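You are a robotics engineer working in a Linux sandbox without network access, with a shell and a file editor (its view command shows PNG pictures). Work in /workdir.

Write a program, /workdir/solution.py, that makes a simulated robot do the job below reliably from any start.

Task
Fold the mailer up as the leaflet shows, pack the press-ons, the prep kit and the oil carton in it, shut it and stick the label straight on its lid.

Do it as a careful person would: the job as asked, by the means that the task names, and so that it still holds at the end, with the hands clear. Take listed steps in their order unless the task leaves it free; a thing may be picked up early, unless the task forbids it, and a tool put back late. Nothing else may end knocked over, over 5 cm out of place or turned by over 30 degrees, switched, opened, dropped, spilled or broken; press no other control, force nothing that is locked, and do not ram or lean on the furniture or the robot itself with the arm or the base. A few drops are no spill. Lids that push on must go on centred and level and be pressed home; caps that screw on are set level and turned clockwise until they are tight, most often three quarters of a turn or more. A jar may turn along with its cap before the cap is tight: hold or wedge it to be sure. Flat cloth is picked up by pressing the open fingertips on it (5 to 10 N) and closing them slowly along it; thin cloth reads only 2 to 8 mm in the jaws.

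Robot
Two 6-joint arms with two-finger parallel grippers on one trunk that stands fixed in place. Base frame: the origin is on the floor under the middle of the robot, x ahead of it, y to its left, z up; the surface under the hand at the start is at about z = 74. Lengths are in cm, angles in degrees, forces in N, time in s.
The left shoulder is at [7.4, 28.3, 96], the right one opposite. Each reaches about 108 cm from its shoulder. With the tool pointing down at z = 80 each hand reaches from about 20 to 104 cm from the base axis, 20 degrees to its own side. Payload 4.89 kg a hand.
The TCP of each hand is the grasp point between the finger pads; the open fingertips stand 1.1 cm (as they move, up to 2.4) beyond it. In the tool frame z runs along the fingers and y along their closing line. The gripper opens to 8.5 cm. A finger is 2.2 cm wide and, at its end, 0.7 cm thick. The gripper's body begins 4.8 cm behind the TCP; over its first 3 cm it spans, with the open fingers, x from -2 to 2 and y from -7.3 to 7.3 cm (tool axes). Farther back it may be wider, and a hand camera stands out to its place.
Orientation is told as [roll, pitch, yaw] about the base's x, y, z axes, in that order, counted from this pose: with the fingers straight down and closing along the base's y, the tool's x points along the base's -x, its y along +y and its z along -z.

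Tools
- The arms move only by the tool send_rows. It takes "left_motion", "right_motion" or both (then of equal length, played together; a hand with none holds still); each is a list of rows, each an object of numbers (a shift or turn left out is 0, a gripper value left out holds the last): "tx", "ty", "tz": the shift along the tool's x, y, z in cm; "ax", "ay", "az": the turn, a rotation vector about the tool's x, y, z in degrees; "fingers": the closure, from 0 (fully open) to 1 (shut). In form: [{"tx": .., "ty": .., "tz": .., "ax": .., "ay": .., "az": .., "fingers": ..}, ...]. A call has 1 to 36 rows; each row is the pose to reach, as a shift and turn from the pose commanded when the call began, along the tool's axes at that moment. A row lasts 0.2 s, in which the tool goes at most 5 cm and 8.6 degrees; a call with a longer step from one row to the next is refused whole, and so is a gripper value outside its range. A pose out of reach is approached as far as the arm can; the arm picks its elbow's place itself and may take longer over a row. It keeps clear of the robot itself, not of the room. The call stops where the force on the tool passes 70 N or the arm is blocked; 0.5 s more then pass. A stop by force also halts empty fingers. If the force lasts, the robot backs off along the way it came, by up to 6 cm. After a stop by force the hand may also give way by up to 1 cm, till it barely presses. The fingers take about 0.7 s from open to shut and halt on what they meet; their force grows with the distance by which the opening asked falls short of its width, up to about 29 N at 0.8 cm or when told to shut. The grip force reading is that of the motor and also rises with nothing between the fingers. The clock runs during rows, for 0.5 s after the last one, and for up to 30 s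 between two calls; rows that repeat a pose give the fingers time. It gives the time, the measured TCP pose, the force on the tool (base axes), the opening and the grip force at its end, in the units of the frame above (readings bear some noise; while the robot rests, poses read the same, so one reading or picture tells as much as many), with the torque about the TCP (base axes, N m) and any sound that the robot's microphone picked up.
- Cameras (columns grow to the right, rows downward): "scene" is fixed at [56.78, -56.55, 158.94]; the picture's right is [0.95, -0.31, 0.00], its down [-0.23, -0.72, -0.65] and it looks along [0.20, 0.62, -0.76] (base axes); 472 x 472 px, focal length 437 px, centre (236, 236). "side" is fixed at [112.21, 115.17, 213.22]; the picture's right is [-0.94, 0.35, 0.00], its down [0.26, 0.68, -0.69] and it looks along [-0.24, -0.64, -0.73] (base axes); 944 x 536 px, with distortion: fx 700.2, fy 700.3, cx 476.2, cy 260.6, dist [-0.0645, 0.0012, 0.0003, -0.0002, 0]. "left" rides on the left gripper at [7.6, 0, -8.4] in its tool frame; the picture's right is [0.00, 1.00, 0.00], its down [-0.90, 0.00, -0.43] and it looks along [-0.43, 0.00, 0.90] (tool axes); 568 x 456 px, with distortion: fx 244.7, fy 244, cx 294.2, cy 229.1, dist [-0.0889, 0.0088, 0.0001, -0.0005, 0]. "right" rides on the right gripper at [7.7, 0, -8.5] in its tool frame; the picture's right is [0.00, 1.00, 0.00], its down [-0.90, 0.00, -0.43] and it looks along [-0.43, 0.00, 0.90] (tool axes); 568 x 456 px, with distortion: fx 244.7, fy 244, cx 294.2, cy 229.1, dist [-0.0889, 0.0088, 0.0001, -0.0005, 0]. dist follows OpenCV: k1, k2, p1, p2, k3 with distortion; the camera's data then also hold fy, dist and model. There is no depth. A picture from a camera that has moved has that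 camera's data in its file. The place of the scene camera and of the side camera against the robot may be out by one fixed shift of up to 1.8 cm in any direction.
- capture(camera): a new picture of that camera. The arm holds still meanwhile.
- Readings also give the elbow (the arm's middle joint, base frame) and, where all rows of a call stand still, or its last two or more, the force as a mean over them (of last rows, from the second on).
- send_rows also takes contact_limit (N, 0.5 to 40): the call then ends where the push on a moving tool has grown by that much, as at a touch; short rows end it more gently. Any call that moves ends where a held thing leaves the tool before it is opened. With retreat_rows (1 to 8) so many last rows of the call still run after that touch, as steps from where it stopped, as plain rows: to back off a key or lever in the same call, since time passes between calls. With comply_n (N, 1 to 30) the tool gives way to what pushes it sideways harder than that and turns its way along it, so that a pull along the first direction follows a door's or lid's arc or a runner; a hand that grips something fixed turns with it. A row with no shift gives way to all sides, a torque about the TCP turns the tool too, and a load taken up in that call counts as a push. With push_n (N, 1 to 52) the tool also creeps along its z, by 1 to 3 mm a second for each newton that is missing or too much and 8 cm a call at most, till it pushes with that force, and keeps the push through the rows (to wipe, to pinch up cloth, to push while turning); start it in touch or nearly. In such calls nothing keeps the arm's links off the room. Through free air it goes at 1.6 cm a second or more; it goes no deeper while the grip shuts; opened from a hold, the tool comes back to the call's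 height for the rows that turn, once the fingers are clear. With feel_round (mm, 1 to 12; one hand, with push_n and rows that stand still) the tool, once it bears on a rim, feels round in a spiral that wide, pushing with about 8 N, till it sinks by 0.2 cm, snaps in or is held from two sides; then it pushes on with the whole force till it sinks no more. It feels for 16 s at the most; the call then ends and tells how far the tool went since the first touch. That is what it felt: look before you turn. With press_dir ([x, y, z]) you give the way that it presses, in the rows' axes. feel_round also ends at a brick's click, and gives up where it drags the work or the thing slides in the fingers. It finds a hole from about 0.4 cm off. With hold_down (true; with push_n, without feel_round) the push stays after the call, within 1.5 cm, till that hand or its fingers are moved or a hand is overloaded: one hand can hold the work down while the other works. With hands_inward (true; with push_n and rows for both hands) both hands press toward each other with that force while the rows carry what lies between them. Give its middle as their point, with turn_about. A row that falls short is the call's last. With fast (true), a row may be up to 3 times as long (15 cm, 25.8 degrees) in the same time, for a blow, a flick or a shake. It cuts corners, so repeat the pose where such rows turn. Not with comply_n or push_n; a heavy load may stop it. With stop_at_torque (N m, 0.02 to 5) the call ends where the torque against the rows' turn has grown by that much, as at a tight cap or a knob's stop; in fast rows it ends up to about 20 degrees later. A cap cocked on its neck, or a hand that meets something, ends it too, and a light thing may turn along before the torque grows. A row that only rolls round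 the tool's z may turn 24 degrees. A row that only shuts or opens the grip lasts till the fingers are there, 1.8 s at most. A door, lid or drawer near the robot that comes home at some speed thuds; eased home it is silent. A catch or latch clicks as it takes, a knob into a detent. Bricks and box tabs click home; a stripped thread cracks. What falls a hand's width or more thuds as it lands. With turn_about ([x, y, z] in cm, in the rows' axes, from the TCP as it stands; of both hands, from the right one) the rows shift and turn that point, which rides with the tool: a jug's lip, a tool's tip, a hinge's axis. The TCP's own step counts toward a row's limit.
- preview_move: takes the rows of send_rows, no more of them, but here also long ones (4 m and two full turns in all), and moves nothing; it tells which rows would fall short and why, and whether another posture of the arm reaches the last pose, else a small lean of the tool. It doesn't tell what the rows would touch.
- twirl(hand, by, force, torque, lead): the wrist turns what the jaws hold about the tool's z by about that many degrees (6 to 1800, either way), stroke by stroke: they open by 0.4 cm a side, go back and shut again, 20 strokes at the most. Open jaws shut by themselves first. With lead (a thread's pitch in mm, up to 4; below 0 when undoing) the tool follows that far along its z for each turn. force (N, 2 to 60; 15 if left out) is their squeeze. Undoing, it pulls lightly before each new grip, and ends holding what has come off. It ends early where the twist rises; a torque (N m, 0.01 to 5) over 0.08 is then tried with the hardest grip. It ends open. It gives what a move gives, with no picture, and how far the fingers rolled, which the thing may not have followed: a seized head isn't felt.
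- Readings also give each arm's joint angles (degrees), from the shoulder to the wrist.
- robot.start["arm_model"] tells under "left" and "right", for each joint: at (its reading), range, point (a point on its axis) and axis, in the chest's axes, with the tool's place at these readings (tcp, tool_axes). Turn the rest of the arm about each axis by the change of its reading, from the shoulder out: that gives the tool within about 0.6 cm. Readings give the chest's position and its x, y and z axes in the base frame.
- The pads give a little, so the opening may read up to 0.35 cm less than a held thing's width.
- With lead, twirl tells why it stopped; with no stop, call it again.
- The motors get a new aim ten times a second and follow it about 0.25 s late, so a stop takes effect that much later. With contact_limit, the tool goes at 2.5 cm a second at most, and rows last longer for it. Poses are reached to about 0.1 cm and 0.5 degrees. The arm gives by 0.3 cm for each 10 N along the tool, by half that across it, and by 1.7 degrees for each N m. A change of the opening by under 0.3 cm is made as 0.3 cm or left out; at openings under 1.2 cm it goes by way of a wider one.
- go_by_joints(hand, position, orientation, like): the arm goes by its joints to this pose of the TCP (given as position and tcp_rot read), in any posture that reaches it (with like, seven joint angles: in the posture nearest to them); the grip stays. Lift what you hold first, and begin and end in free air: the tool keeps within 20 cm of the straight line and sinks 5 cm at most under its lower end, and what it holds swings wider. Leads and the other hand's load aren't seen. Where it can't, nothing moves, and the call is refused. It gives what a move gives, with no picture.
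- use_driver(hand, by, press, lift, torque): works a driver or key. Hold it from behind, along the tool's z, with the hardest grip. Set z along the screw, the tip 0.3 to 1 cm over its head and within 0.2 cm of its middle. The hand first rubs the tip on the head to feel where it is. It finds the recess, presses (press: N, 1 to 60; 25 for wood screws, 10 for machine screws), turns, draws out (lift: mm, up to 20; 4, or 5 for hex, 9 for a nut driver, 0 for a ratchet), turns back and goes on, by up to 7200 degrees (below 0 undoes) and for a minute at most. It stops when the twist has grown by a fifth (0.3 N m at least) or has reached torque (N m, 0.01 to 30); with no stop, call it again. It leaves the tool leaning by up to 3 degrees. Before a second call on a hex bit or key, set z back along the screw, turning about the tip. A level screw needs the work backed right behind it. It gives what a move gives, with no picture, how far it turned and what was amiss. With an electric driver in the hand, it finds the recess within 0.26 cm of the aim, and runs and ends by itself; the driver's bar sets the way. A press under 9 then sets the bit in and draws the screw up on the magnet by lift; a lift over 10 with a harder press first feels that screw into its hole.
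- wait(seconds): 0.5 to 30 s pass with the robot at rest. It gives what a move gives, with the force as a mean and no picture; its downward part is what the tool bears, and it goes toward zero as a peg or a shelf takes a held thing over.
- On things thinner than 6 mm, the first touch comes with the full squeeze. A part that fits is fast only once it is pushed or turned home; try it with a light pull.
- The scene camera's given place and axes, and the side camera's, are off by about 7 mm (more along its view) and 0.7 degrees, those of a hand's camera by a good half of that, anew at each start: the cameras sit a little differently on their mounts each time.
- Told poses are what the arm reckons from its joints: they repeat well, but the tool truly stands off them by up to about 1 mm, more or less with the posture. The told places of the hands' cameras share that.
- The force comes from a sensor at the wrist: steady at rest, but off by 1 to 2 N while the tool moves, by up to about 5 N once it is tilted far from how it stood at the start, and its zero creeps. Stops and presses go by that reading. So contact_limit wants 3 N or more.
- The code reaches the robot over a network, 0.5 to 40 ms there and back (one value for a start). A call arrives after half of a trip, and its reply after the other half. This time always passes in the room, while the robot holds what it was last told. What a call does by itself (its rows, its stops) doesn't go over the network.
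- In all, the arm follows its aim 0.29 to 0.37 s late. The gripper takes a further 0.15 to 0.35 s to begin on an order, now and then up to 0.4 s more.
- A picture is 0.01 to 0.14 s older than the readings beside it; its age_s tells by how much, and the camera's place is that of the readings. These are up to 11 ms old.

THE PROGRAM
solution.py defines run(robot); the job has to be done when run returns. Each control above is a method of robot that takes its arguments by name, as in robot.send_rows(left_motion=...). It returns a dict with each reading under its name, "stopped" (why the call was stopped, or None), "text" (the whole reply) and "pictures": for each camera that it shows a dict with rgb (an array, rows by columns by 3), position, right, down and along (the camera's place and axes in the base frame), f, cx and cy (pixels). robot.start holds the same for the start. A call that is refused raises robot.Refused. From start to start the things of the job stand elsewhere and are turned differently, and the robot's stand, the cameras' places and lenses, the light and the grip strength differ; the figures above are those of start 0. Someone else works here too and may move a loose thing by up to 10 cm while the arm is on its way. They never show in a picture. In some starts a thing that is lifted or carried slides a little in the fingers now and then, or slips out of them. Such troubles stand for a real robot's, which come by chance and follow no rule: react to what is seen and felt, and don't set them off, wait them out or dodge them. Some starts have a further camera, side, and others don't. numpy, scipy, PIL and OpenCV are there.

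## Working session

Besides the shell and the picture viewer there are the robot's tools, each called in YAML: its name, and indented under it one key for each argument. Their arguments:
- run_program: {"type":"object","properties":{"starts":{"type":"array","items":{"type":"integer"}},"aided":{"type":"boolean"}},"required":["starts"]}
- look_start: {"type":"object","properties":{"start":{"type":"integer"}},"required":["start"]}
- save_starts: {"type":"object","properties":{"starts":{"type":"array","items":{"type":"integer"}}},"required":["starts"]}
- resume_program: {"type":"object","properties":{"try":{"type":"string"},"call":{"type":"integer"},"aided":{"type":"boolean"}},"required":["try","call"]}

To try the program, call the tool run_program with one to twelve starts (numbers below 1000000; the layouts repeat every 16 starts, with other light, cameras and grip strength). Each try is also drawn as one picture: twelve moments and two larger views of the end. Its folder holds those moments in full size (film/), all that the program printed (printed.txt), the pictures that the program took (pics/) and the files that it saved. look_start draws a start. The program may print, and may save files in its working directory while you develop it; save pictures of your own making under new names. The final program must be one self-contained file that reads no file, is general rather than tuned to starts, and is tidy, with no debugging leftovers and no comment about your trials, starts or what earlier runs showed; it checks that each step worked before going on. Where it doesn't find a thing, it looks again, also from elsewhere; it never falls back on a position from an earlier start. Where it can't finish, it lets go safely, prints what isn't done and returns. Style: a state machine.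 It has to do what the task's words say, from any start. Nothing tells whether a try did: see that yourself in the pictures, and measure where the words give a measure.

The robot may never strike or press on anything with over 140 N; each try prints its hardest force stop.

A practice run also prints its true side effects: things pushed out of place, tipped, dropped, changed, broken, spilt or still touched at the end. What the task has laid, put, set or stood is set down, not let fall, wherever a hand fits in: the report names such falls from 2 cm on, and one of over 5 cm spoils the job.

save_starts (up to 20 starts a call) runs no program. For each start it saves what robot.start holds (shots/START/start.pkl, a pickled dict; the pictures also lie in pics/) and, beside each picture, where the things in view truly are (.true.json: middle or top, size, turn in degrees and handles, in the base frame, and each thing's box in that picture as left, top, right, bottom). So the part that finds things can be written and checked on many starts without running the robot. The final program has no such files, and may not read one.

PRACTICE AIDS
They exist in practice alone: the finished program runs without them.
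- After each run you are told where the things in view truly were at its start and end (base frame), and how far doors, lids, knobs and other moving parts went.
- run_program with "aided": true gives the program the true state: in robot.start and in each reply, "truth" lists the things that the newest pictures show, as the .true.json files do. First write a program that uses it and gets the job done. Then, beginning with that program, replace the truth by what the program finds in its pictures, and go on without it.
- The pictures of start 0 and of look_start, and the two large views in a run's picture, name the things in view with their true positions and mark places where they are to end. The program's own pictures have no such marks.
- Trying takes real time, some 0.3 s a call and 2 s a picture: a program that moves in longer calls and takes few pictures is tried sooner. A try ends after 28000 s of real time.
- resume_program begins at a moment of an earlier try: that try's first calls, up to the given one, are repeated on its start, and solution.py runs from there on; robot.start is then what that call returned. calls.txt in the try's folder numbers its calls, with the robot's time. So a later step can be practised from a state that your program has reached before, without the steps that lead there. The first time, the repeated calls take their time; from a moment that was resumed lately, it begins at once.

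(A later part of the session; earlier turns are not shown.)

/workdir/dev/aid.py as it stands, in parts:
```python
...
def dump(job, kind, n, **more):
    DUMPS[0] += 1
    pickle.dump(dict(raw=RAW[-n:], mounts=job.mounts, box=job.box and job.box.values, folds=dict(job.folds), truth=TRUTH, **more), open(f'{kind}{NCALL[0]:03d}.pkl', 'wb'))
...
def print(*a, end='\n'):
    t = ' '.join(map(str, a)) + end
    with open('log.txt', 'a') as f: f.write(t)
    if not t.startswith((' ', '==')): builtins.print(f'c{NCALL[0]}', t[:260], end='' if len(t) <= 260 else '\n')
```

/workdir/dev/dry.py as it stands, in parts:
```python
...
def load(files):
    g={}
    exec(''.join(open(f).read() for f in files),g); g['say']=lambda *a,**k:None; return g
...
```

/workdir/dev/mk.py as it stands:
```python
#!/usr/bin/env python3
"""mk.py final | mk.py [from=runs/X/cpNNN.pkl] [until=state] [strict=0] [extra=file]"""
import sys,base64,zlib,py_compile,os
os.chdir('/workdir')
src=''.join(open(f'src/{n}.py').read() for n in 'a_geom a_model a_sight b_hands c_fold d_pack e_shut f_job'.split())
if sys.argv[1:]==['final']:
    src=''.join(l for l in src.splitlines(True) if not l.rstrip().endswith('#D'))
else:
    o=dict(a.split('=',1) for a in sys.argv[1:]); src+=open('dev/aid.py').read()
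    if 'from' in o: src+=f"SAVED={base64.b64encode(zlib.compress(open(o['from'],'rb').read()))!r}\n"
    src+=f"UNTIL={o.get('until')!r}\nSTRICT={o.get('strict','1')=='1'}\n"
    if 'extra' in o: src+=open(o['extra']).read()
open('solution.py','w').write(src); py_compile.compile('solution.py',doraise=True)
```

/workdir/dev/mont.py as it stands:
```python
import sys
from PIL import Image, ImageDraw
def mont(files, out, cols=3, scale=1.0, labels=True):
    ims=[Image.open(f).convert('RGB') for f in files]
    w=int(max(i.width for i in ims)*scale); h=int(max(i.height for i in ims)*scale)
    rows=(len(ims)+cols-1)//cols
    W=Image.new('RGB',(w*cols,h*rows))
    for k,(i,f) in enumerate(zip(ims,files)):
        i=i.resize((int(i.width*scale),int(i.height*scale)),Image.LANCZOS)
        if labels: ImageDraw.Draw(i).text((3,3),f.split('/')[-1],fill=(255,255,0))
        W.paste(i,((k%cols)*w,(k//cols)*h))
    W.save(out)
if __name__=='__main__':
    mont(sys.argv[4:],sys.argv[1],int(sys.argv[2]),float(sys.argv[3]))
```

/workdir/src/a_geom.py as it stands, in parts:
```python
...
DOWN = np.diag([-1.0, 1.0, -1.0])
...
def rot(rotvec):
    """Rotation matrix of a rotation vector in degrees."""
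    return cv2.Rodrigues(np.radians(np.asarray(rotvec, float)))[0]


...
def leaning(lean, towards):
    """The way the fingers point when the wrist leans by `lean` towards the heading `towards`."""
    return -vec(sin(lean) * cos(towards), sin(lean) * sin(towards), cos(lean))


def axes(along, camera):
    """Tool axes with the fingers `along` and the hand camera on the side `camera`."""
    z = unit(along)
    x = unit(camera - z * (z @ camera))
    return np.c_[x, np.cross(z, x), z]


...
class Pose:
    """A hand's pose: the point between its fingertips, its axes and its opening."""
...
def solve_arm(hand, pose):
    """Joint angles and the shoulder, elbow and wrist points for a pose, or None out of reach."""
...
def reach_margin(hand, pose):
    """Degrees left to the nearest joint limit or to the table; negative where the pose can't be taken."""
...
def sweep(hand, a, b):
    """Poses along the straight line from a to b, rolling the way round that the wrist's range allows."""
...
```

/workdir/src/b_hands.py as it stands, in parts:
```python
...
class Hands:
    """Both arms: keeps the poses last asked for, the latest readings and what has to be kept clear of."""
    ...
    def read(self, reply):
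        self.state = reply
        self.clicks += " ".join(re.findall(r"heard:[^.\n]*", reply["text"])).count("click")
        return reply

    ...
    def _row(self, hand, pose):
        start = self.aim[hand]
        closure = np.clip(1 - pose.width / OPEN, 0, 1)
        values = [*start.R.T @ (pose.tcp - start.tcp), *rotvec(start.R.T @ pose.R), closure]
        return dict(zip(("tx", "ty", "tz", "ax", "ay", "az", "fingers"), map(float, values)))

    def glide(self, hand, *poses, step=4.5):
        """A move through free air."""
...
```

run_program:
  starts: [46,39,42,44]
  aided: true

```text
start 46: the program crashed; ended at 68 s after 43 calls; force stops 0; side effects: order oil is still touched; order prep was dropped, not set down; prep kit was let fall 27 cm into its place; picture: runs/045_start46/film.png
truly, at the start (base frame, cm): mailer middle [71.0, -3.0, 74.1], turned 106.0 degrees; press-ons middle [47.7, 40.2, 74.8], turned -155.0 degrees; mailer inside top [70.7, -3.1, 74.3], turned 106.0 degrees; prep kit middle [51.3, 18.4, 74.8], turned -69.0 degrees; oil carton middle [67.3, 31.0, 74.9], turned 162.0 degrees; label middle [59.5, -28.1, 81.5], turned -111.0 degrees; label feeder middle [62.1, -29.1, 77.7], turned -111.0 degrees; mailer left back ear middle [65.5, -16.6, 74.1], turned to 0.0 degrees (shut 90.0, open 0.0); mailer left lid wing middle [56.4, -18.1, 74.1], turned to 0.0 degrees (shut 90.0, open 0.0); mailer left wall top middle [75.4, -18.5, 74.1], turned to 0.0 degrees (shut 90.0, open 0.0); mailer left inner wall middle [76.4, -21.9, 74.1], turned to 0.0 degrees (shut 90.0, open 0.0); mailer left outer wall middle [74.5, -15.1, 74.1], turned to -0.0 degrees (shut 90.0, open 0.0); mailer right inner wall middle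 [65.7, 16.0, 74.1], turned to 0.0 degrees (shut 90.0, open 0.0); mailer back wall middle [62.2, -5.4, 74.1], turned to -0.0 degrees (shut 90.0, open 0.0); mailer lid middle [53.6, -7.9, 74.1], turned to -0.0 degrees (shut 90.0, open 0.0); mailer right wall top middle [66.7, 12.6, 74.1], turned to 0.0 degrees (shut 90.0, open 0.0)
truly, at the end (base frame, cm): mailer middle [71.0, -3.0, 74.1], turned 106.0 degrees; press-ons middle [47.7, 40.2, 74.8], turned -155.0 degrees; mailer inside top [70.7, -3.1, 74.3], turned 106.0 degrees; prep kit middle [72.4, 16.9, 75.0], turned 6.0 degrees; oil carton middle [67.2, 31.0, 77.9], turned 161.0 degrees; label middle [59.5, -28.1, 81.5], turned -111.0 degrees; mailer right inner wall middle [65.7, 16.0, 74.2], turned to -0.0 degrees (shut 90.0, open 0.0); mailer right wall top middle [66.6, 12.6, 74.2], turned to -0.0 degrees (shut 90.0, open 0.0); mailer right outer wall middle [67.6, 9.2, 74.2], turned to 0.0 degrees (shut 90.0, open 0.0); mailer right front ear middle [76.6, 10.7, 74.2], turned to -0.0 degrees (shut 90.0, open 0.0); mailer right back ear middle [59.2, 5.8, 74.1], turned to -0.0 degrees (shut 90.0, open 0.0); mailer left inner wall middle [76.4, -21.9, 74.2], turned to -0.0 degrees (shut 90.0, open 0.0); mailer left wall top middle [75.4, -18.5, 74.2], turned to -0.0 degrees (shut 90.0, open 0.0); mailer left outer wall middle [74.5, -15.1, 74.2], turned to 0.0 degrees (shut 90.0, open 0.0); label feeder middle [62.1, -29.1, 77.7], turned -111.0 degrees; mailer left back ear middle [65.5, -16.6, 74.1], turned to 0.0 degrees (shut 90.0, open 0.0)
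truly, parts that move: mailer left back ear turns from 90 (shut) to 0 (open) degrees: 0 at the start, 0 to 0 on the way, 0 at the end; mailer left lid wing turns from 90 (shut) to 0 (open) degrees: 0 at the start, 0 to 0 on the way, 0 at the end; mailer left wall top turns from 90 (shut) to 0 (open) degrees: 0 at the start, 0 to 0 on the way, -0 at the end; mailer left inner wall turns from 90 (shut) to 0 (open) degrees: 0 at the start, 0 to 0 on the way, -0 at the end; mailer left outer wall turns from 90 (shut) to 0 (open) degrees: -0 at the start, -0 to -0 on the way, 0 at the end; mailer right inner wall turns from 90 (shut) to 0 (open) degrees: 0 at the start, 0 to 0 on the way, -0 at the end; mailer back wall turns from 90 (shut) to 0 (open) degrees: -0 at the start, -0 to -0 on the way, -0 at the end; mailer lid turns from 90 (shut) to 0 (open) degrees: -0 at the start, -0 to -0 on the way, -0 at the end
c29 make room: left hand out of reach, approached as far as the arm can: row 8 (row 8: the arm would meet the robot's body; short by 1.5 cm and 0.0 degrees)
c33 letting go: left hand out of reach, approached as far as the arm can: row 2 (row 2: the arm would meet the robot's body; short by 4.2 cm and 0.0 degrees)
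Traceback (most recent call last):
  File "solution.py", line 1753, in run
    state, unsure = step(job), None
                    ~~~~^^^^^
  File "solution.py", line 1565, in make_room
    self.put_aside(name, self.parking_place(name, space))
                         ~~~~~~~~~~~~~~~~~~^^^^^^^^^^^^^
  File "solution.py", line 1455, in parking_place
    others = np.vstack([H.obstacles[other] for other in self.goods if other != name])
                        ~~~~~~~~~~~^^^^^^^
KeyError: 'prep kit'

start 39: the program crashed; ended at 162 s after 76 calls; force stops 0; side effects: order oil is still touched; picture: runs/045_start39/film.png
truly, at the start (base frame, cm): mailer middle [73.3, -11.9, 74.1], turned -98.0 degrees; press-ons middle [81.4, 20.2, 74.8], turned -20.0 degrees; mailer inside top [73.7, -11.9, 74.3], turned -98.0 degrees; prep kit middle [84.7, 10.8, 74.8], turned -28.0 degrees; oil carton middle [96.9, 13.2, 74.9], turned -145.0 degrees; label middle [95.4, -34.5, 81.5], turned -62.0 degrees; mailer right inner wall middle [70.5, -31.4, 74.1], turned to 0.0 degrees (shut 90.0, open 0.0); mailer right wall top middle [71.0, -27.9, 74.1], turned to 0.0 degrees (shut 90.0, open 0.0); mailer right outer wall middle [71.5, -24.4, 74.1], turned to -0.0 degrees (shut 90.0, open 0.0); mailer right front ear middle [62.7, -22.1, 74.1], turned to -0.0 degrees (shut 90.0, open 0.0); mailer right back ear middle [80.6, -24.7, 74.1], turned to 0.0 degrees (shut 90.0, open 0.0); mailer front wall middle [64.3, -10.6, 74.1], turned to 0.0 degrees (shut 90.0, open 0.0); mailer left front ear middle [66.0, 0.9, 74.1], turned to -0.0 degrees (shut 90.0, open 0.0); mailer left inner wall middle [76.1, 7.6, 74.1], turned to 0.0 degrees (shut 90.0, open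 0.0); mailer right lid wing middle [89.8, -25.0, 74.1], turned to 0.0 degrees (shut 90.0, open 0.0); mailer left wall top middle [75.6, 4.1, 74.1], turned to 0.0 degrees (shut 90.0, open 0.0)
truly, at the end (base frame, cm): mailer middle [73.2, -12.1, 74.1], turned -98.0 degrees; press-ons middle [82.3, 38.1, 74.8], turned -20.0 degrees; mailer inside top [73.6, -12.2, 74.3], turned -98.0 degrees; prep kit middle [75.8, 21.3, 74.8], turned -26.0 degrees; oil carton middle [92.8, 15.1, 77.9], turned -144.0 degrees; label middle [95.4, -34.5, 81.5], turned -62.0 degrees; mailer left inner wall middle [75.8, 7.4, 74.2], turned to -0.0 degrees (shut 90.0, open 0.0); mailer left lid wing middle [92.7, -4.1, 74.2], turned to 0.0 degrees (shut 90.0, open 0.0); mailer left back ear middle [83.7, -1.8, 74.2], turned to 0.0 degrees (shut 90.0, open 0.0); mailer left wall top middle [75.4, 3.9, 74.2], turned to -0.0 degrees (shut 90.0, open 0.0); mailer left outer wall middle [74.9, 0.4, 74.2], turned to 0.0 degrees (shut 90.0, open 0.0); mailer lid middle [91.2, -14.6, 74.1], turned to -0.0 degrees (shut 90.0, open 0.0); mailer right back ear middle [80.5, -24.9, 74.2], turned to 0.0 degrees (shut 90.0, open 0.0); mailer right wall top middle [71.0, -28.2, 74.2], turned to -0.0 degrees (shut 90.0, open 0.0); mailer right inner wall middle [70.5, -31.7, 74.2], turned to -0.0 degrees (shut 90.0, open 0.0); mailer right outer wall middle [71.5, -24.6, 74.2], turned to 0.0 degrees (shut 90.0, open 0.0)
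truly, parts that move: mailer right inner wall turns from 90 (shut) to 0 (open) degrees: 0 at the start, 0 to 0 on the way, -0 at the end; mailer right wall top turns from 90 (shut) to 0 (open) degrees: 0 at the start, 0 to 0 on the way, -0 at the end; mailer right outer wall turns from 90 (shut) to 0 (open) degrees: -0 at the start, -0 to -0 on the way, 0 at the end; mailer right front ear turns from 90 (shut) to 0 (open) degrees: -0 at the start, -0 to -0 on the way, 0 at the end; mailer right back ear turns from 90 (shut) to 0 (open) degrees: 0 at the start, 0 to 0 on the way, 0 at the end; mailer front wall turns from 90 (shut) to 0 (open) degrees: 0 at the start, 0 to 0 on the way, -0 at the end; mailer left front ear turns from 90 (shut) to 0 (open) degrees: -0 at the start, -0 to -0 on the way, 0 at the end; mailer left inner wall turns from 90 (shut) to 0 (open) degrees: 0 at the start, 0 to 0 on the way, -0 at the end
c45 make room: stopped in row 7 (left hand): the held thing left the tool; the commanded pose is now the measured one
Traceback (most recent call last):
  File "solution.py", line 1753, in run
    state, unsure = step(job), None
                    ~~~~^^^^^
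  File "solution.py", line 1565, in make_room
    self.put_aside(name, self.parking_place(name, space))
                         ~~~~~~~~~~~~~~~~~~^^^^^^^^^^^^^
  File "solution.py", line 1455, in parking_place
    others = np.vstack([H.obstacles[other] for other in self.goods if other != name])
                        ~~~~~~~~~~~^^^^^^^
KeyError: 'prep kit'

start 42: the program ran to its end; ended at 911 s after 414 calls; force stops 0; side effects: none; picture: runs/045_start42/film.png
truly, at the start (base frame, cm): mailer middle [59.6, -0.5, 74.1], turned -119.0 degrees; press-ons middle [60.0, 28.0, 74.8], turned 90.0 degrees; mailer inside top [60.0, -0.7, 74.3], turned -119.0 degrees; prep kit middle [80.7, 12.6, 74.8], turned 159.0 degrees; oil carton middle [76.0, 28.2, 74.9], turned -121.0 degrees; label middle [54.9, -35.3, 81.5], turned -103.0 degrees; label feeder middle [57.6, -35.9, 77.7], turned -103.0 degrees; mailer right inner wall middle [50.2, -17.8, 74.1], turned to 0.0 degrees (shut 90.0, open 0.0); mailer right back ear middle [62.0, -15.0, 74.1], turned to 0.0 degrees (shut 90.0, open 0.0); mailer right wall top middle [51.9, -14.7, 74.1], turned to 0.0 degrees (shut 90.0, open 0.0); mailer right outer wall middle [53.6, -11.6, 74.1], turned to -0.0 degrees (shut 90.0, open 0.0); mailer right lid wing middle [70.5, -18.5, 74.1], turned to 0.0 degrees (shut 90.0, open 0.0); mailer right front ear middle [46.1, -6.4, 74.1], turned to -0.0 degrees (shut 90.0, open 0.0); mailer left inner wall middle [69.0, 16.8, 74.1], turned to 0.0 degrees (shut 90.0, open 0.0); mailer back wall middle [67.7, -4.9, 74.1], turned to -0.0 degrees (shut 90.0, open 0.0); mailer lid middle [75.5, -9.2, 74.1], turned to -0.0 degrees (shut 90.0, open 0.0)
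truly, at the end (base frame, cm): mailer middle [59.8, 8.0, 74.1], turned -95.0 degrees; press-ons middle [59.8, 11.0, 75.1], turned 175.0 degrees; mailer inside top [60.2, 8.0, 74.3], turned -95.0 degrees; prep kit middle [59.3, 4.6, 75.1], turned 175.0 degrees; oil carton middle [57.5, 7.8, 76.9], turned 85.0 degrees; label middle [54.9, -35.3, 81.5], turned -103.0 degrees; label feeder middle [57.6, -35.9, 77.7], turned -103.0 degrees; mailer left wall top middle [60.6, 17.0, 80.7], turned to 89.2 degrees (shut 90.0, open 0.0); mailer left lid wing middle [60.6, 16.2, 78.0], turned to 89.3 degrees (shut 90.0, open 0.0); mailer left outer wall middle [60.6, 17.4, 77.4], turned to 89.6 degrees (shut 90.0, open 0.0); mailer left inner wall middle [60.5, 16.7, 77.5], turned to 90.2 degrees (shut 90.0, open 0.0); mailer left back ear middle [63.8, 16.7, 77.2], turned to 89.5 degrees (shut 90.0, open 0.0); mailer left front ear middle [57.3, 17.3, 77.3], turned to 89.5 degrees (shut 90.0, open 0.0); mailer lid middle [59.8, 8.0, 80.4], turned to 91.2 degrees (shut 90.0, open 0.0); mailer back wall middle [65.6, 7.5, 77.4], turned to 91.1 degrees (shut 90.0, open 0.0); mailer tuck flap middle [54.1, 8.6, 77.3], turned to 88.4 degrees (shut 90.0, open 0.0)
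truly, parts that move: mailer right inner wall turns from 90 (shut) to 0 (open) degrees: 0 at the start, 0 to 108.5 on the way, 85.4 at the end; mailer right back ear turns from 90 (shut) to 0 (open) degrees: 0 at the start, -43.9 to 156.8 on the way, 89.5 at the end; mailer right wall top turns from 90 (shut) to 0 (open) degrees: 0 at the start, -0.9 to 99.3 on the way, 94 at the end; mailer right outer wall turns from 90 (shut) to 0 (open) degrees: -0 at the start, -0.1 to 90.3 on the way, 89.6 at the end; mailer right lid wing turns from 90 (shut) to 0 (open) degrees: 0 at the start, 0 to 156.7 on the way, 91.6 at the end; mailer right front ear turns from 90 (shut) to 0 (open) degrees: -0 at the start, -0 to 154.8 on the way, 89.5 at the end; mailer left inner wall turns from 90 (shut) to 0 (open) degrees: 0 at the start, 0 to 122.9 on the way, 90.2 at the end; mailer back wall turns from 90 (shut) to 0 (open) degrees: -0 at the start, -0 to 152.1 on the way, 91.1 at the end
c113 front wall: the front wall doesn't stand
c381 take label: right hand out of reach, approached as far as the arm can: row 4 (row 4: the arm would meet the robot's body; short by 1.5 cm and 0.0 degrees)
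c386 letting go: right hand out of reach, approached as far as the arm can: row 1 (row 1: the arm would meet the robot's body; short by 0.9 cm and 0.0 degrees)
c388 take label: right hand out of reach, approached as far as the arm can: row 1 (row 1: the arm would meet the robot's body; short by 3.9 cm and 0.0 degrees)
c393 letting go: right hand out of reach, approached as far as the arm can: row 1 (row 1: the arm would meet the robot's body; short by 1.6 cm and 0.0 degrees)
c395 take label: right hand out of reach, approached as far as the arm can: row 1 (row 1: the arm would meet the robot's body; short by 3.6 cm and 0.0 degrees)
c400 letting go: right hand out of reach, approached as far as the arm can: row 1 (row 1: the arm would meet the robot's body; short by 1.4 cm and 0.0 degrees)
c402 take label: right hand out of reach, approached as far as the arm can: row 1 (row 1: the arm would meet the robot's body; short by 3.0 cm and 0.0 degrees)
c407 letting go: right hand out of reach, approached as far as the arm can: row 1 (row 1: the arm would meet the robot's body; short by 1.2 cm and 0.0 degrees)
c409 take label: right hand out of reach, approached as far as the arm can: row 1 (row 1: the arm would meet the robot's body; short by 2.2 cm and 0.0 degrees)
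c414 letting go: right hand out of reach, approached as far as the arm can: row 1 (row 1: the arm would meet the robot's body; short by 0.8 cm and 0.0 degrees)
c414 Not done: take label, stick label, check

start 44: the program ran to its end; ended at 1192 s after 553 calls; force stops 1, the hardest at 70 N; side effects: none; picture: runs/045_start44/film.png
truly, at the start (base frame, cm): mailer middle [56.6, -0.6, 74.1], turned 93.0 degrees; press-ons middle [44.9, 26.6, 74.8], turned 107.0 degrees; mailer inside top [56.2, -0.6, 74.3], turned 93.0 degrees; prep kit middle [53.8, 28.6, 74.8], turned -80.0 degrees; oil carton middle [73.5, 29.0, 74.9], turned 88.0 degrees; label middle [63.2, -35.2, 81.5], turned -125.0 degrees; mailer left outer wall middle [57.2, -13.2, 74.1], turned to -0.0 degrees (shut 90.0, open 0.0); mailer left wall top middle [57.4, -16.8, 74.1], turned to 0.0 degrees (shut 90.0, open 0.0); mailer left back ear middle [48.2, -12.7, 74.1], turned to 0.0 degrees (shut 90.0, open 0.0); mailer left inner wall middle [57.5, -20.3, 74.1], turned to 0.0 degrees (shut 90.0, open 0.0); mailer left front ear middle [66.2, -11.8, 74.1], turned to -0.0 degrees (shut 90.0, open 0.0); mailer left lid wing middle [38.9, -12.1, 74.1], turned to 0.0 degrees (shut 90.0, open 0.0); mailer back wall middle [47.5, -1.0, 74.1], turned to -0.0 degrees (shut 90.0, open 0.0); mailer right inner wall middle [55.7, 19.1, 74.1], turned to 0.0 degrees (shut 90.0, open 0.0); mailer right wall top middle [55.9, 15.5, 74.1], turned to 0.0 degrees (shut 90.0, open 0.0); mailer front wall middle [65.7, -0.2, 74.1], turned to 0.0 degrees (shut 90.0, open 0.0)
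truly, at the end (base frame, cm): mailer middle [61.3, 10.3, 74.1], turned -89.0 degrees; press-ons middle [60.7, 13.1, 75.1], turned 1.0 degrees; mailer inside top [61.7, 10.3, 74.3], turned -89.0 degrees; prep kit middle [61.1, 6.7, 75.1], turned 1.0 degrees; oil carton middle [59.0, 9.8, 76.9], turned -89.0 degrees; label middle [63.2, -35.2, 81.5], turned -125.0 degrees; mailer right wall top middle [61.4, 1.3, 80.6], turned to 93.6 degrees (shut 90.0, open 0.0); mailer left wall top middle [61.1, 19.3, 80.7], turned to 89.9 degrees (shut 90.0, open 0.0); mailer right lid wing middle [61.2, 2.1, 78.9], turned to 90.0 degrees (shut 90.0, open 0.0); mailer left lid wing middle [60.9, 18.5, 78.9], turned to 90.8 degrees (shut 90.0, open 0.0); mailer right outer wall middle [61.4, 1.0, 77.4], turned to 89.6 degrees (shut 90.0, open 0.0); mailer left outer wall middle [61.1, 19.7, 77.4], turned to 89.6 degrees (shut 90.0, open 0.0); mailer left back ear middle [64.3, 19.4, 77.2], turned to 89.5 degrees (shut 90.0, open 0.0); mailer right back ear middle [64.6, 1.3, 77.2], turned to 89.5 degrees (shut 90.0, open 0.0); mailer right inner wall middle [61.4, 1.7, 77.4], turned to 85.7 degrees (shut 90.0, open 0.0); mailer right front ear middle [58.1, 1.2, 77.3], turned to 89.6 degrees (shut 90.0, open 0.0)
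truly, parts that move: mailer left outer wall turns from 90 (shut) to 0 (open) degrees: -0 at the start, -0.1 to 90.6 on the way, 89.6 at the end; mailer left wall top turns from 90 (shut) to 0 (open) degrees: 0 at the start, -0.2 to 91.6 on the way, 89.9 at the end; mailer left back ear turns from 90 (shut) to 0 (open) degrees: 0 at the start, -42 to 148.4 on the way, 89.5 at the end; mailer left inner wall turns from 90 (shut) to 0 (open) degrees: 0 at the start, 0 to 120.7 on the way, 89.3 at the end; mailer left front ear turns from 90 (shut) to 0 (open) degrees: -0 at the start, -0 to 153.8 on the way, 89.5 at the end; mailer left lid wing turns from 90 (shut) to 0 (open) degrees: 0 at the start, -0.6 to 156 on the way, 90.8 at the end; mailer back wall turns from 90 (shut) to 0 (open) degrees: -0 at the start, -0.1 to 152.8 on the way, 91.1 at the end; mailer right inner wall turns from 90 (shut) to 0 (open) degrees: 0 at the start, 0 to 109.3 on the way, 85.7 at the end
c148 front wall: the front wall doesn't stand
c176 front wall: the front wall doesn't stand
c190 front wall: stopped in row 3 (left hand): the force on the tool passed its limit at 70 N (the readings are from after the stop); the commanded pose is now the measured one
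c470 shut: the lid doesn't stay shut
c490 shut: the lid doesn't stay shut
c510 shut: the lid doesn't stay shut
c530 shut: the lid doesn't stay shut
c550 shut: the lid doesn't stay shut
c553 Not done: shut, take label, stick label, check
```

```bash
cd /workdir; cat runs/045_start46/log.txt | cut -c1-200; echo; cut -c1-200 runs/045_start39/log.txt; echo; sed -n '/== turn/,/== back/p' runs/045_start42/log.txt | cut -c1-200; grep -A3 "== take" runs/045_start42/log.txt | head -4 | cut -c1-200; python dev/mont.py v/m.png 2 0.7 $(ls shots/14/pics/*side.png shots/14/pics/*scene.png shots/0/pics/*side.png shots/10/pics/*scene.png 2>/dev/null)
```

```text
== survey c0 t=0
 table [ 36. -64.  65.] bench [ 60.  17. -90.] box [ 71.  -3. 106.] (0.03,0.01,-0.3) (0.01,-0.14,0.2) (0.16,-0.05,0.3) (0.02,-0.16,-0.2) (-0.05,0.11,-0.0) leaflet [ 89.  -2. -85.]
== make room c22 t=37
  prep kit c24 [ 51.  18. 112.] (0.11,-0.07,0.5)
make room: left hand out of reach, approached as far as the arm can: row 8 (row 8: the arm would meet the robot's body; short by 1.5 cm and 0.0 degrees)
 [failed] c29 L[37.1,29.1,3.6] F[-1,0,1] w3.61 R[-34.0,23.3,31.9] F[0,0,0] w8.51 off[0.0,0.0]0 
letting go: left hand out of reach, approached as far as the arm can: row 2 (row 2: the arm would meet the robot's body; short by 4.2 cm and 0.0 degrees)
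== make room c33 t=52
 look c37 [ 71.1  -3.  105.7] err(0.10,-0.00,-0.3) q0.88
   SOUND 38 heard: thud
  oil carton c39 [ 67.  31. 161.] (0.09,-0.02,-0.6)

== survey c0 t=0
 table [ 56. -75.  55.] bench [ 65.   0. -90.] box [ 73. -12. -98.] (0.02,-0.05,-0.2) (0.00,-0.13,0.5) (0.05,-0.08,-0.7) (0.05,-0.25,-0.2) (-0.00,0.02,-1.6) leaflet [108.  -9. -95.]
== make room c22 t=39
  press-ons c24 [ 82.  20. 160.] (0.12,-0.08,0.3)
 [down -0.36] c31 L[82.5,38.0,74.4] F[1,0,1] w5.19 
  prep kit c40 [ 78.  13. 154.] (-0.01,-0.11,-0.2)
make room: stopped in row 7 (left hand): the held thing left the tool; the commanded pose is now the measured one
 [failed] c45 L[-45.8,-8.3,3.7] F[0,0,0] w2.60 R[39.0,2.8,32.0] F[0,1,0] w8.53 off[0.2,-0.1]0 
== make room c50 t=94
 look c54 [ 73.2 -12.1 -97.5] err(0.02,-0.02,0.5) q0.90
   MOVED oil carton [88. 16. 35.] [94. 14. 35.]
   MOVED oil carton [  85.   16. -145.] [  92.   15. -144.]
  oil carton c72 [93. 15. 36.] (-1.59,0.66,1.1)

== turn blank c59 t=110
 [dragged 7/7 {'left': (-19.5, 0), 'right': (19.5, 0)}] c65 L[57.7,28.4,74.5] F[5,-5,10] w0.00 R[57.5,-10.7,74.8] F[-2,-2,11] w0.00 
 look c70 [  60.1    6.5 -103.5] err(-0.05,0.05,-0.5) q0.89
 [dragged 4/4 {'left': (-19.5, 0), 'right': (19.5, 0)}] c76 L[57.8,28.5,74.8] F[5,-3,10] w0.00 R[57.4,-10.7,74.8] F[-4,-3,12] w0.00 
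 look c81 [ 58.8   8.3 -95.7] err(-0.08,0.03,0.3) q0.89
 [dragged 2/2 {'left': (-19.5, 0), 'right': (19.5, 0)}] c87 L[57.8,28.5,74.8] F[7,-3,12] w0.00 R[57.5,-10.6,74.8] F[-3,-2,12] w0.00 
 look c92 [ 58.2   8.8 -92.8] err(-0.06,0.08,0.2) q0.90
== front wall c92 t=196
 [edge] c99 R[3.6,-13.2,-0.0] F[1,-13,2] w0.00 off[0.1,0.4]1 fw=0
 [edge up] c105 R[3.6,-2.8,0.6] F[0,0,0] w0.00 off[0.1,0.5]1 fw=3
 [over] c107 R[3.5,-4.3,3.5] F[0,0,1] w0.00 off[0.1,0.5]1 fw=3 lfe=0 rfe=0
 look c113 [ 58.6   8.8 -92.4] err(-0.01,0.08,-0.4) q0.92 front=9/3
front wall: the front wall doesn't stand
 [failed] c113 L[-16.6,3.0,28.0] F[2,1,-2] w3.00 R[16.3,4.3,28.0] F[-1,0,0] w3.04 off[0.1,0.0]0 
== front wall c116 t=244
 look c120 [ 58.6   8.8 -92.4] err(-0.02,0.07,-0.4) q0.92 front=7/3
 [edge] c127 R[3.5,-13.4,-0.0] F[1,-13,2] w0.00 off[0.1,0.2]0 fw=2
 [edge up] c133 R[3.5,-8.5,4.7] F[1,-4,2] w0.00 off[0.1,0.4]0 fw=75
 [over] c134 R[3.5,-4.2,3.7] F[-1,-2,4] w0.00 off[0.1,0.4]0 fw=126 lfe=0 rfe=0
 look c140 [ 58.8   8.8 -92.1] err(-0.01,0.02,-0.1) q0.91 front=72/72
== back wall c140 t=294
== take label c378 t=884
  label (-0.10,0.17,0.0) (array([43.77, -0.86,  7.5 ]), -8, 0, [81.4, 81.6]) None
take label: right hand out of reach, approached as far as the arm can: row 4 (row 4: the arm would meet the robot's body; short by 1.5 cm and 0.0 degrees)
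 [failed] c381 L[-16.8,2.6,28.0] F[2,1,-3] w2.96 R[42.6,-8.3,9.0] F[-3,1,0] w2.96 off[0.2,0.1]0 
```

View /workdir/v/m.png

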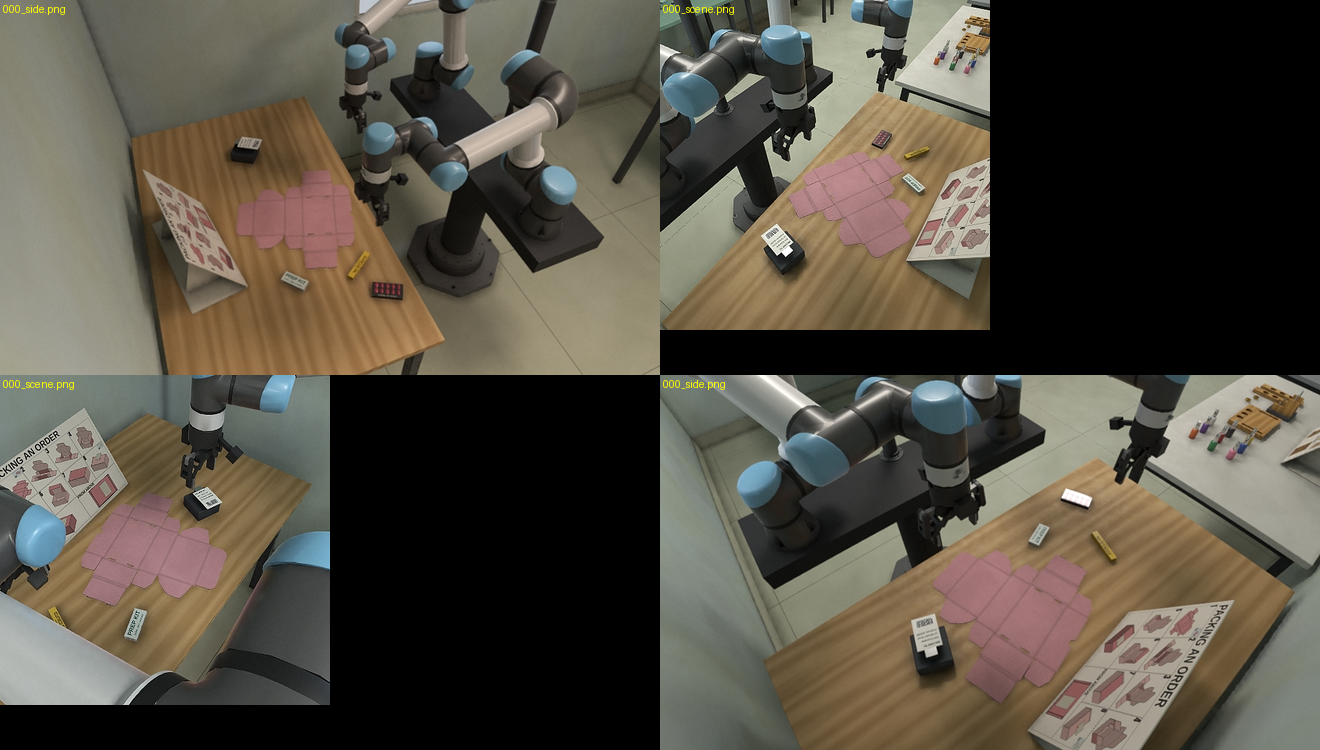

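```bash
cd /workdir && cat > v/x1.py <<'E'
def run(robot):
    H = Hands(robot); rng = np.random.default_rng(0); out = []
    H.glide('right', Pose([60, -60, 115], DOWN, 3)); H.glide('left', Pose([65, 40, 105], DOWN, 3))
    for k in range(260):
        lean, to = rng.uniform(0, 62), rng.uniform(60, 300)
        R = axes(leaning(lean, to), rot(rng.uniform(0, 360) * Z) @ X)
        y, z = rng.uniform(0, 62), rng.choice([75, 75, 80, 85, 95, 110])
        ps = [Pose([x, y, z], R, 3) for x in np.arange(70, 25, -1.5)]
        if reach_margin('left', ps[0]) < 15: continue
        pre = sweep('left', H.aim['left'], ps[0]); pre = pre[len(pre) // 3::max(1, len(pre) // 3)][:3]
        t = robot.preview_move(left_motion=[H._row('left', p) for p in pre + ps])['text']
        m = re.search(r"\(row (\d+): ([^;]*)", t)
        i = int(m.group(1)) - 1 - len(pre) if m else None
        out.append((R, y, z, i, m and m.group(2)))
    pickle.dump(out, open('scan.pkl', 'wb'))
E
python dev/mk.py extra=v/x1.py
```

```text
(no output)
```

run_program:
  starts: [42]
  aided: true

```text
start 42: the program ran to its end; ended at 8 s after 222 calls; force stops 0; side effects: none; picture: runs/046_start42/film.png
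truly, at the start (base frame, cm): mailer middle [59.6, -0.5, 74.1], turned -119.0 degrees; press-ons middle [60.0, 28.0, 74.8], turned 90.0 degrees; mailer inside top [60.0, -0.7, 74.3], turned -119.0 degrees; prep kit middle [80.7, 12.6, 74.8], turned 159.0 degrees; oil carton middle [76.0, 28.2, 74.9], turned -121.0 degrees; label middle [54.9, -35.3, 81.5], turned -103.0 degrees; label feeder middle [57.6, -35.9, 77.7], turned -103.0 degrees; mailer right inner wall middle [50.2, -17.8, 74.1], turned to 0.0 degrees (shut 90.0, open 0.0); mailer right back ear middle [62.0, -15.0, 74.1], turned to 0.0 degrees (shut 90.0, open 0.0); mailer right wall top middle [51.9, -14.7, 74.1], turned to 0.0 degrees (shut 90.0, open 0.0); mailer right outer wall middle [53.6, -11.6, 74.1], turned to -0.0 degrees (shut 90.0, open 0.0); mailer right lid wing middle [70.5, -18.5, 74.1], turned to 0.0 degrees (shut 90.0, open 0.0); mailer right front ear middle [46.1, -6.4, 74.1], turned to -0.0 degrees (shut 90.0, open 0.0); mailer left inner wall middle [69.0, 16.8, 74.1], turned to 0.0 degrees (shut 90.0, open 0.0); mailer back wall middle [67.7, -4.9, 74.1], turned to -0.0 degrees (shut 90.0, open 0.0); mailer lid middle [75.5, -9.2, 74.1], turned to -0.0 degrees (shut 90.0, open 0.0)
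truly, at the end (base frame, cm): mailer middle [59.6, -0.5, 74.1], turned -119.0 degrees; press-ons middle [60.0, 28.0, 74.8], turned 90.0 degrees; mailer inside top [60.0, -0.7, 74.3], turned -119.0 degrees; prep kit middle [80.7, 12.6, 74.8], turned 159.0 degrees; oil carton middle [76.0, 28.2, 74.9], turned -121.0 degrees; label middle [54.9, -35.3, 81.5], turned -103.0 degrees; mailer left inner wall middle [69.0, 16.8, 74.1], turned to 0.0 degrees (shut 90.0, open 0.0); mailer left wall top middle [67.3, 13.7, 74.1], turned to 0.0 degrees (shut 90.0, open 0.0); mailer left front ear middle [57.2, 14.0, 74.1], turned to -0.0 degrees (shut 90.0, open 0.0); mailer left outer wall middle [65.6, 10.5, 74.1], turned to -0.0 degrees (shut 90.0, open 0.0)
truly, parts that move: mailer right inner wall turns from 90 (shut) to 0 (open) degrees: 0 at the start, 0 to 0 on the way, 0 at the end; mailer right back ear turns from 90 (shut) to 0 (open) degrees: 0 at the start, 0 to 0 on the way, 0 at the end; mailer right wall top turns from 90 (shut) to 0 (open) degrees: 0 at the start, 0 to 0 on the way, 0 at the end; mailer right outer wall turns from 90 (shut) to 0 (open) degrees: -0 at the start, -0 to -0 on the way, -0 at the end; mailer right lid wing turns from 90 (shut) to 0 (open) degrees: 0 at the start, 0 to 0 on the way, 0 at the end; mailer right front ear turns from 90 (shut) to 0 (open) degrees: -0 at the start, -0 to -0 on the way, -0 at the end; mailer left inner wall turns from 90 (shut) to 0 (open) degrees: 0 at the start, 0 to 0 on the way, 0 at the end; mailer back wall turns from 90 (shut) to 0 (open) degrees: -0 at the start, -0 to -0 on the way, -0 at the end
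```

```bash
cd /workdir && python - <<'E'
exec(open('/workdir/dev/ld.py').read())
np.set_printoptions(precision=0)
S=pickle.load(open(sorted(glob.glob('runs/*/scan.pkl'))[-1],'rb')); xs=np.arange(70,25,-1.5)
print(collections.Counter(s[4] for s in S), sum(s[3] is not None and s[3]<=0 for s in S))
rows=[]
for R,y,z,i,why in S:
    if i is None or i<=0 or 'body' not in why: continue
    p=Pose([xs[i]+.75,y,z],R,3); a=solve_arm('left',p)
    if a is None: print('none'); continue
    q,pts=a; rows.append((q[2],q[1],q[3],*pts[2],*pts[3],*pts[4],reach_margin('left',p)))
rows=np.array(sorted(rows)); print(len(rows)); print(rows[::3])
E
```

```text
Counter({None: 125, "the arm would meet the robot's body": 83, 'joint 6 at its end (1 is at the shoulder)': 11, "the arm can't take that pose from this posture": 1}) 4
none
none
none
none
79
[[122. -52.  73.   7.  45. 135.  19.  39. 135.  24.  48. 136.  33.]
 [142.  31. 170.  15.  17.  94.   2.  13.  94.   6.   3.  93.  13.]
 [148.  42. 207.  18.  24.  89.   7.  17.  89.  12.   9.  92.   7.]
 [151.  44. 223.  18.  27.  89.   7.  19.  89.  13.  12.  94.   4.]
 [154.  51. 248.  18.  31.  87.   9.  21.  87.  14.  16.  94.   1.]
 [155.  49. 231.  22.  44.  88.  24.  31.  88.  33.  32.  93.  -0.]
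 [158.  49. 246.  20.  40.  89.  18.  26.  89.  26.  25.  95.  -3.]
 [159.  40. 220.  21.  44.  92.  22.  30.  92.  31.  31.  95.  -4.]
 [159. -14. 168.  14.  51. 105.  24.  42. 105.  31.  48. 109.  -4.]
 [159.  22. 178.  16.  53.  96.  26.  44.  96.  33.  52.  96.  -4.]
 [159.  27. 207.  18.  52.  95.  26.  42.  95.  33.  48.  99.  -4.]
 [159.  -0. 177.  19.  46. 102.  23.  33. 102.  32.  36. 105.  -4.]
 [159. -24. 136.  12.  50. 107.  23.  42. 107.  29.  50. 107.  -4.]
 [159.   1. 178.  20.  43. 102.  21.  30. 102.  31.  31. 105.  -4.]
 [159.  35. 239.  20.  45.  93.  23.  32.  93.  30.  33. 100.  -4.]
 [160. -23. 137.  15.  47. 107.  21.  35. 107.  30.  39. 107.  -5.]
 [160. -23. 156.  10.  51. 107.  22.  46. 107.  26.  55. 110.  -5.]
 [160.  35. 233.  17.  51.  93.  26.  41.  93.  32.  46.  99.  -5.]
 [160. -25. 126.  12.  50. 107.  23.  42. 107.  28.  50. 105.  -5.]
 [160.  18. 188.  21.  41.  97.  20.  28.  97.  29.  27.  99.  -5.]
 [160.  23. 187.  20.  40.  96.  19.  27.  96.  29.  26.  97.  -5.]
 [160.  44. 261.  18.  49.  91.  24.  37.  91.  29.  40.  99.  -5.]
 [160.  16. 184.  13.  54.  98.  25.  48.  98.  30.  56.  99.  -5.]
 [160.  -5. 146.  14.  52. 103.  24.  43. 103.  31.  51. 101.  -5.]
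 [160.   2. 204.  18.  47. 101.  23.  35. 101.  30.  38. 108.  -5.]
 [161.  20. 196.  20.  46.  97.  23.  33.  97.  32.  35.  99.  -6.]
 [161.   1. 162.  15.  50. 101.  24.  41. 101.  32.  47. 101.  -6.]]
```

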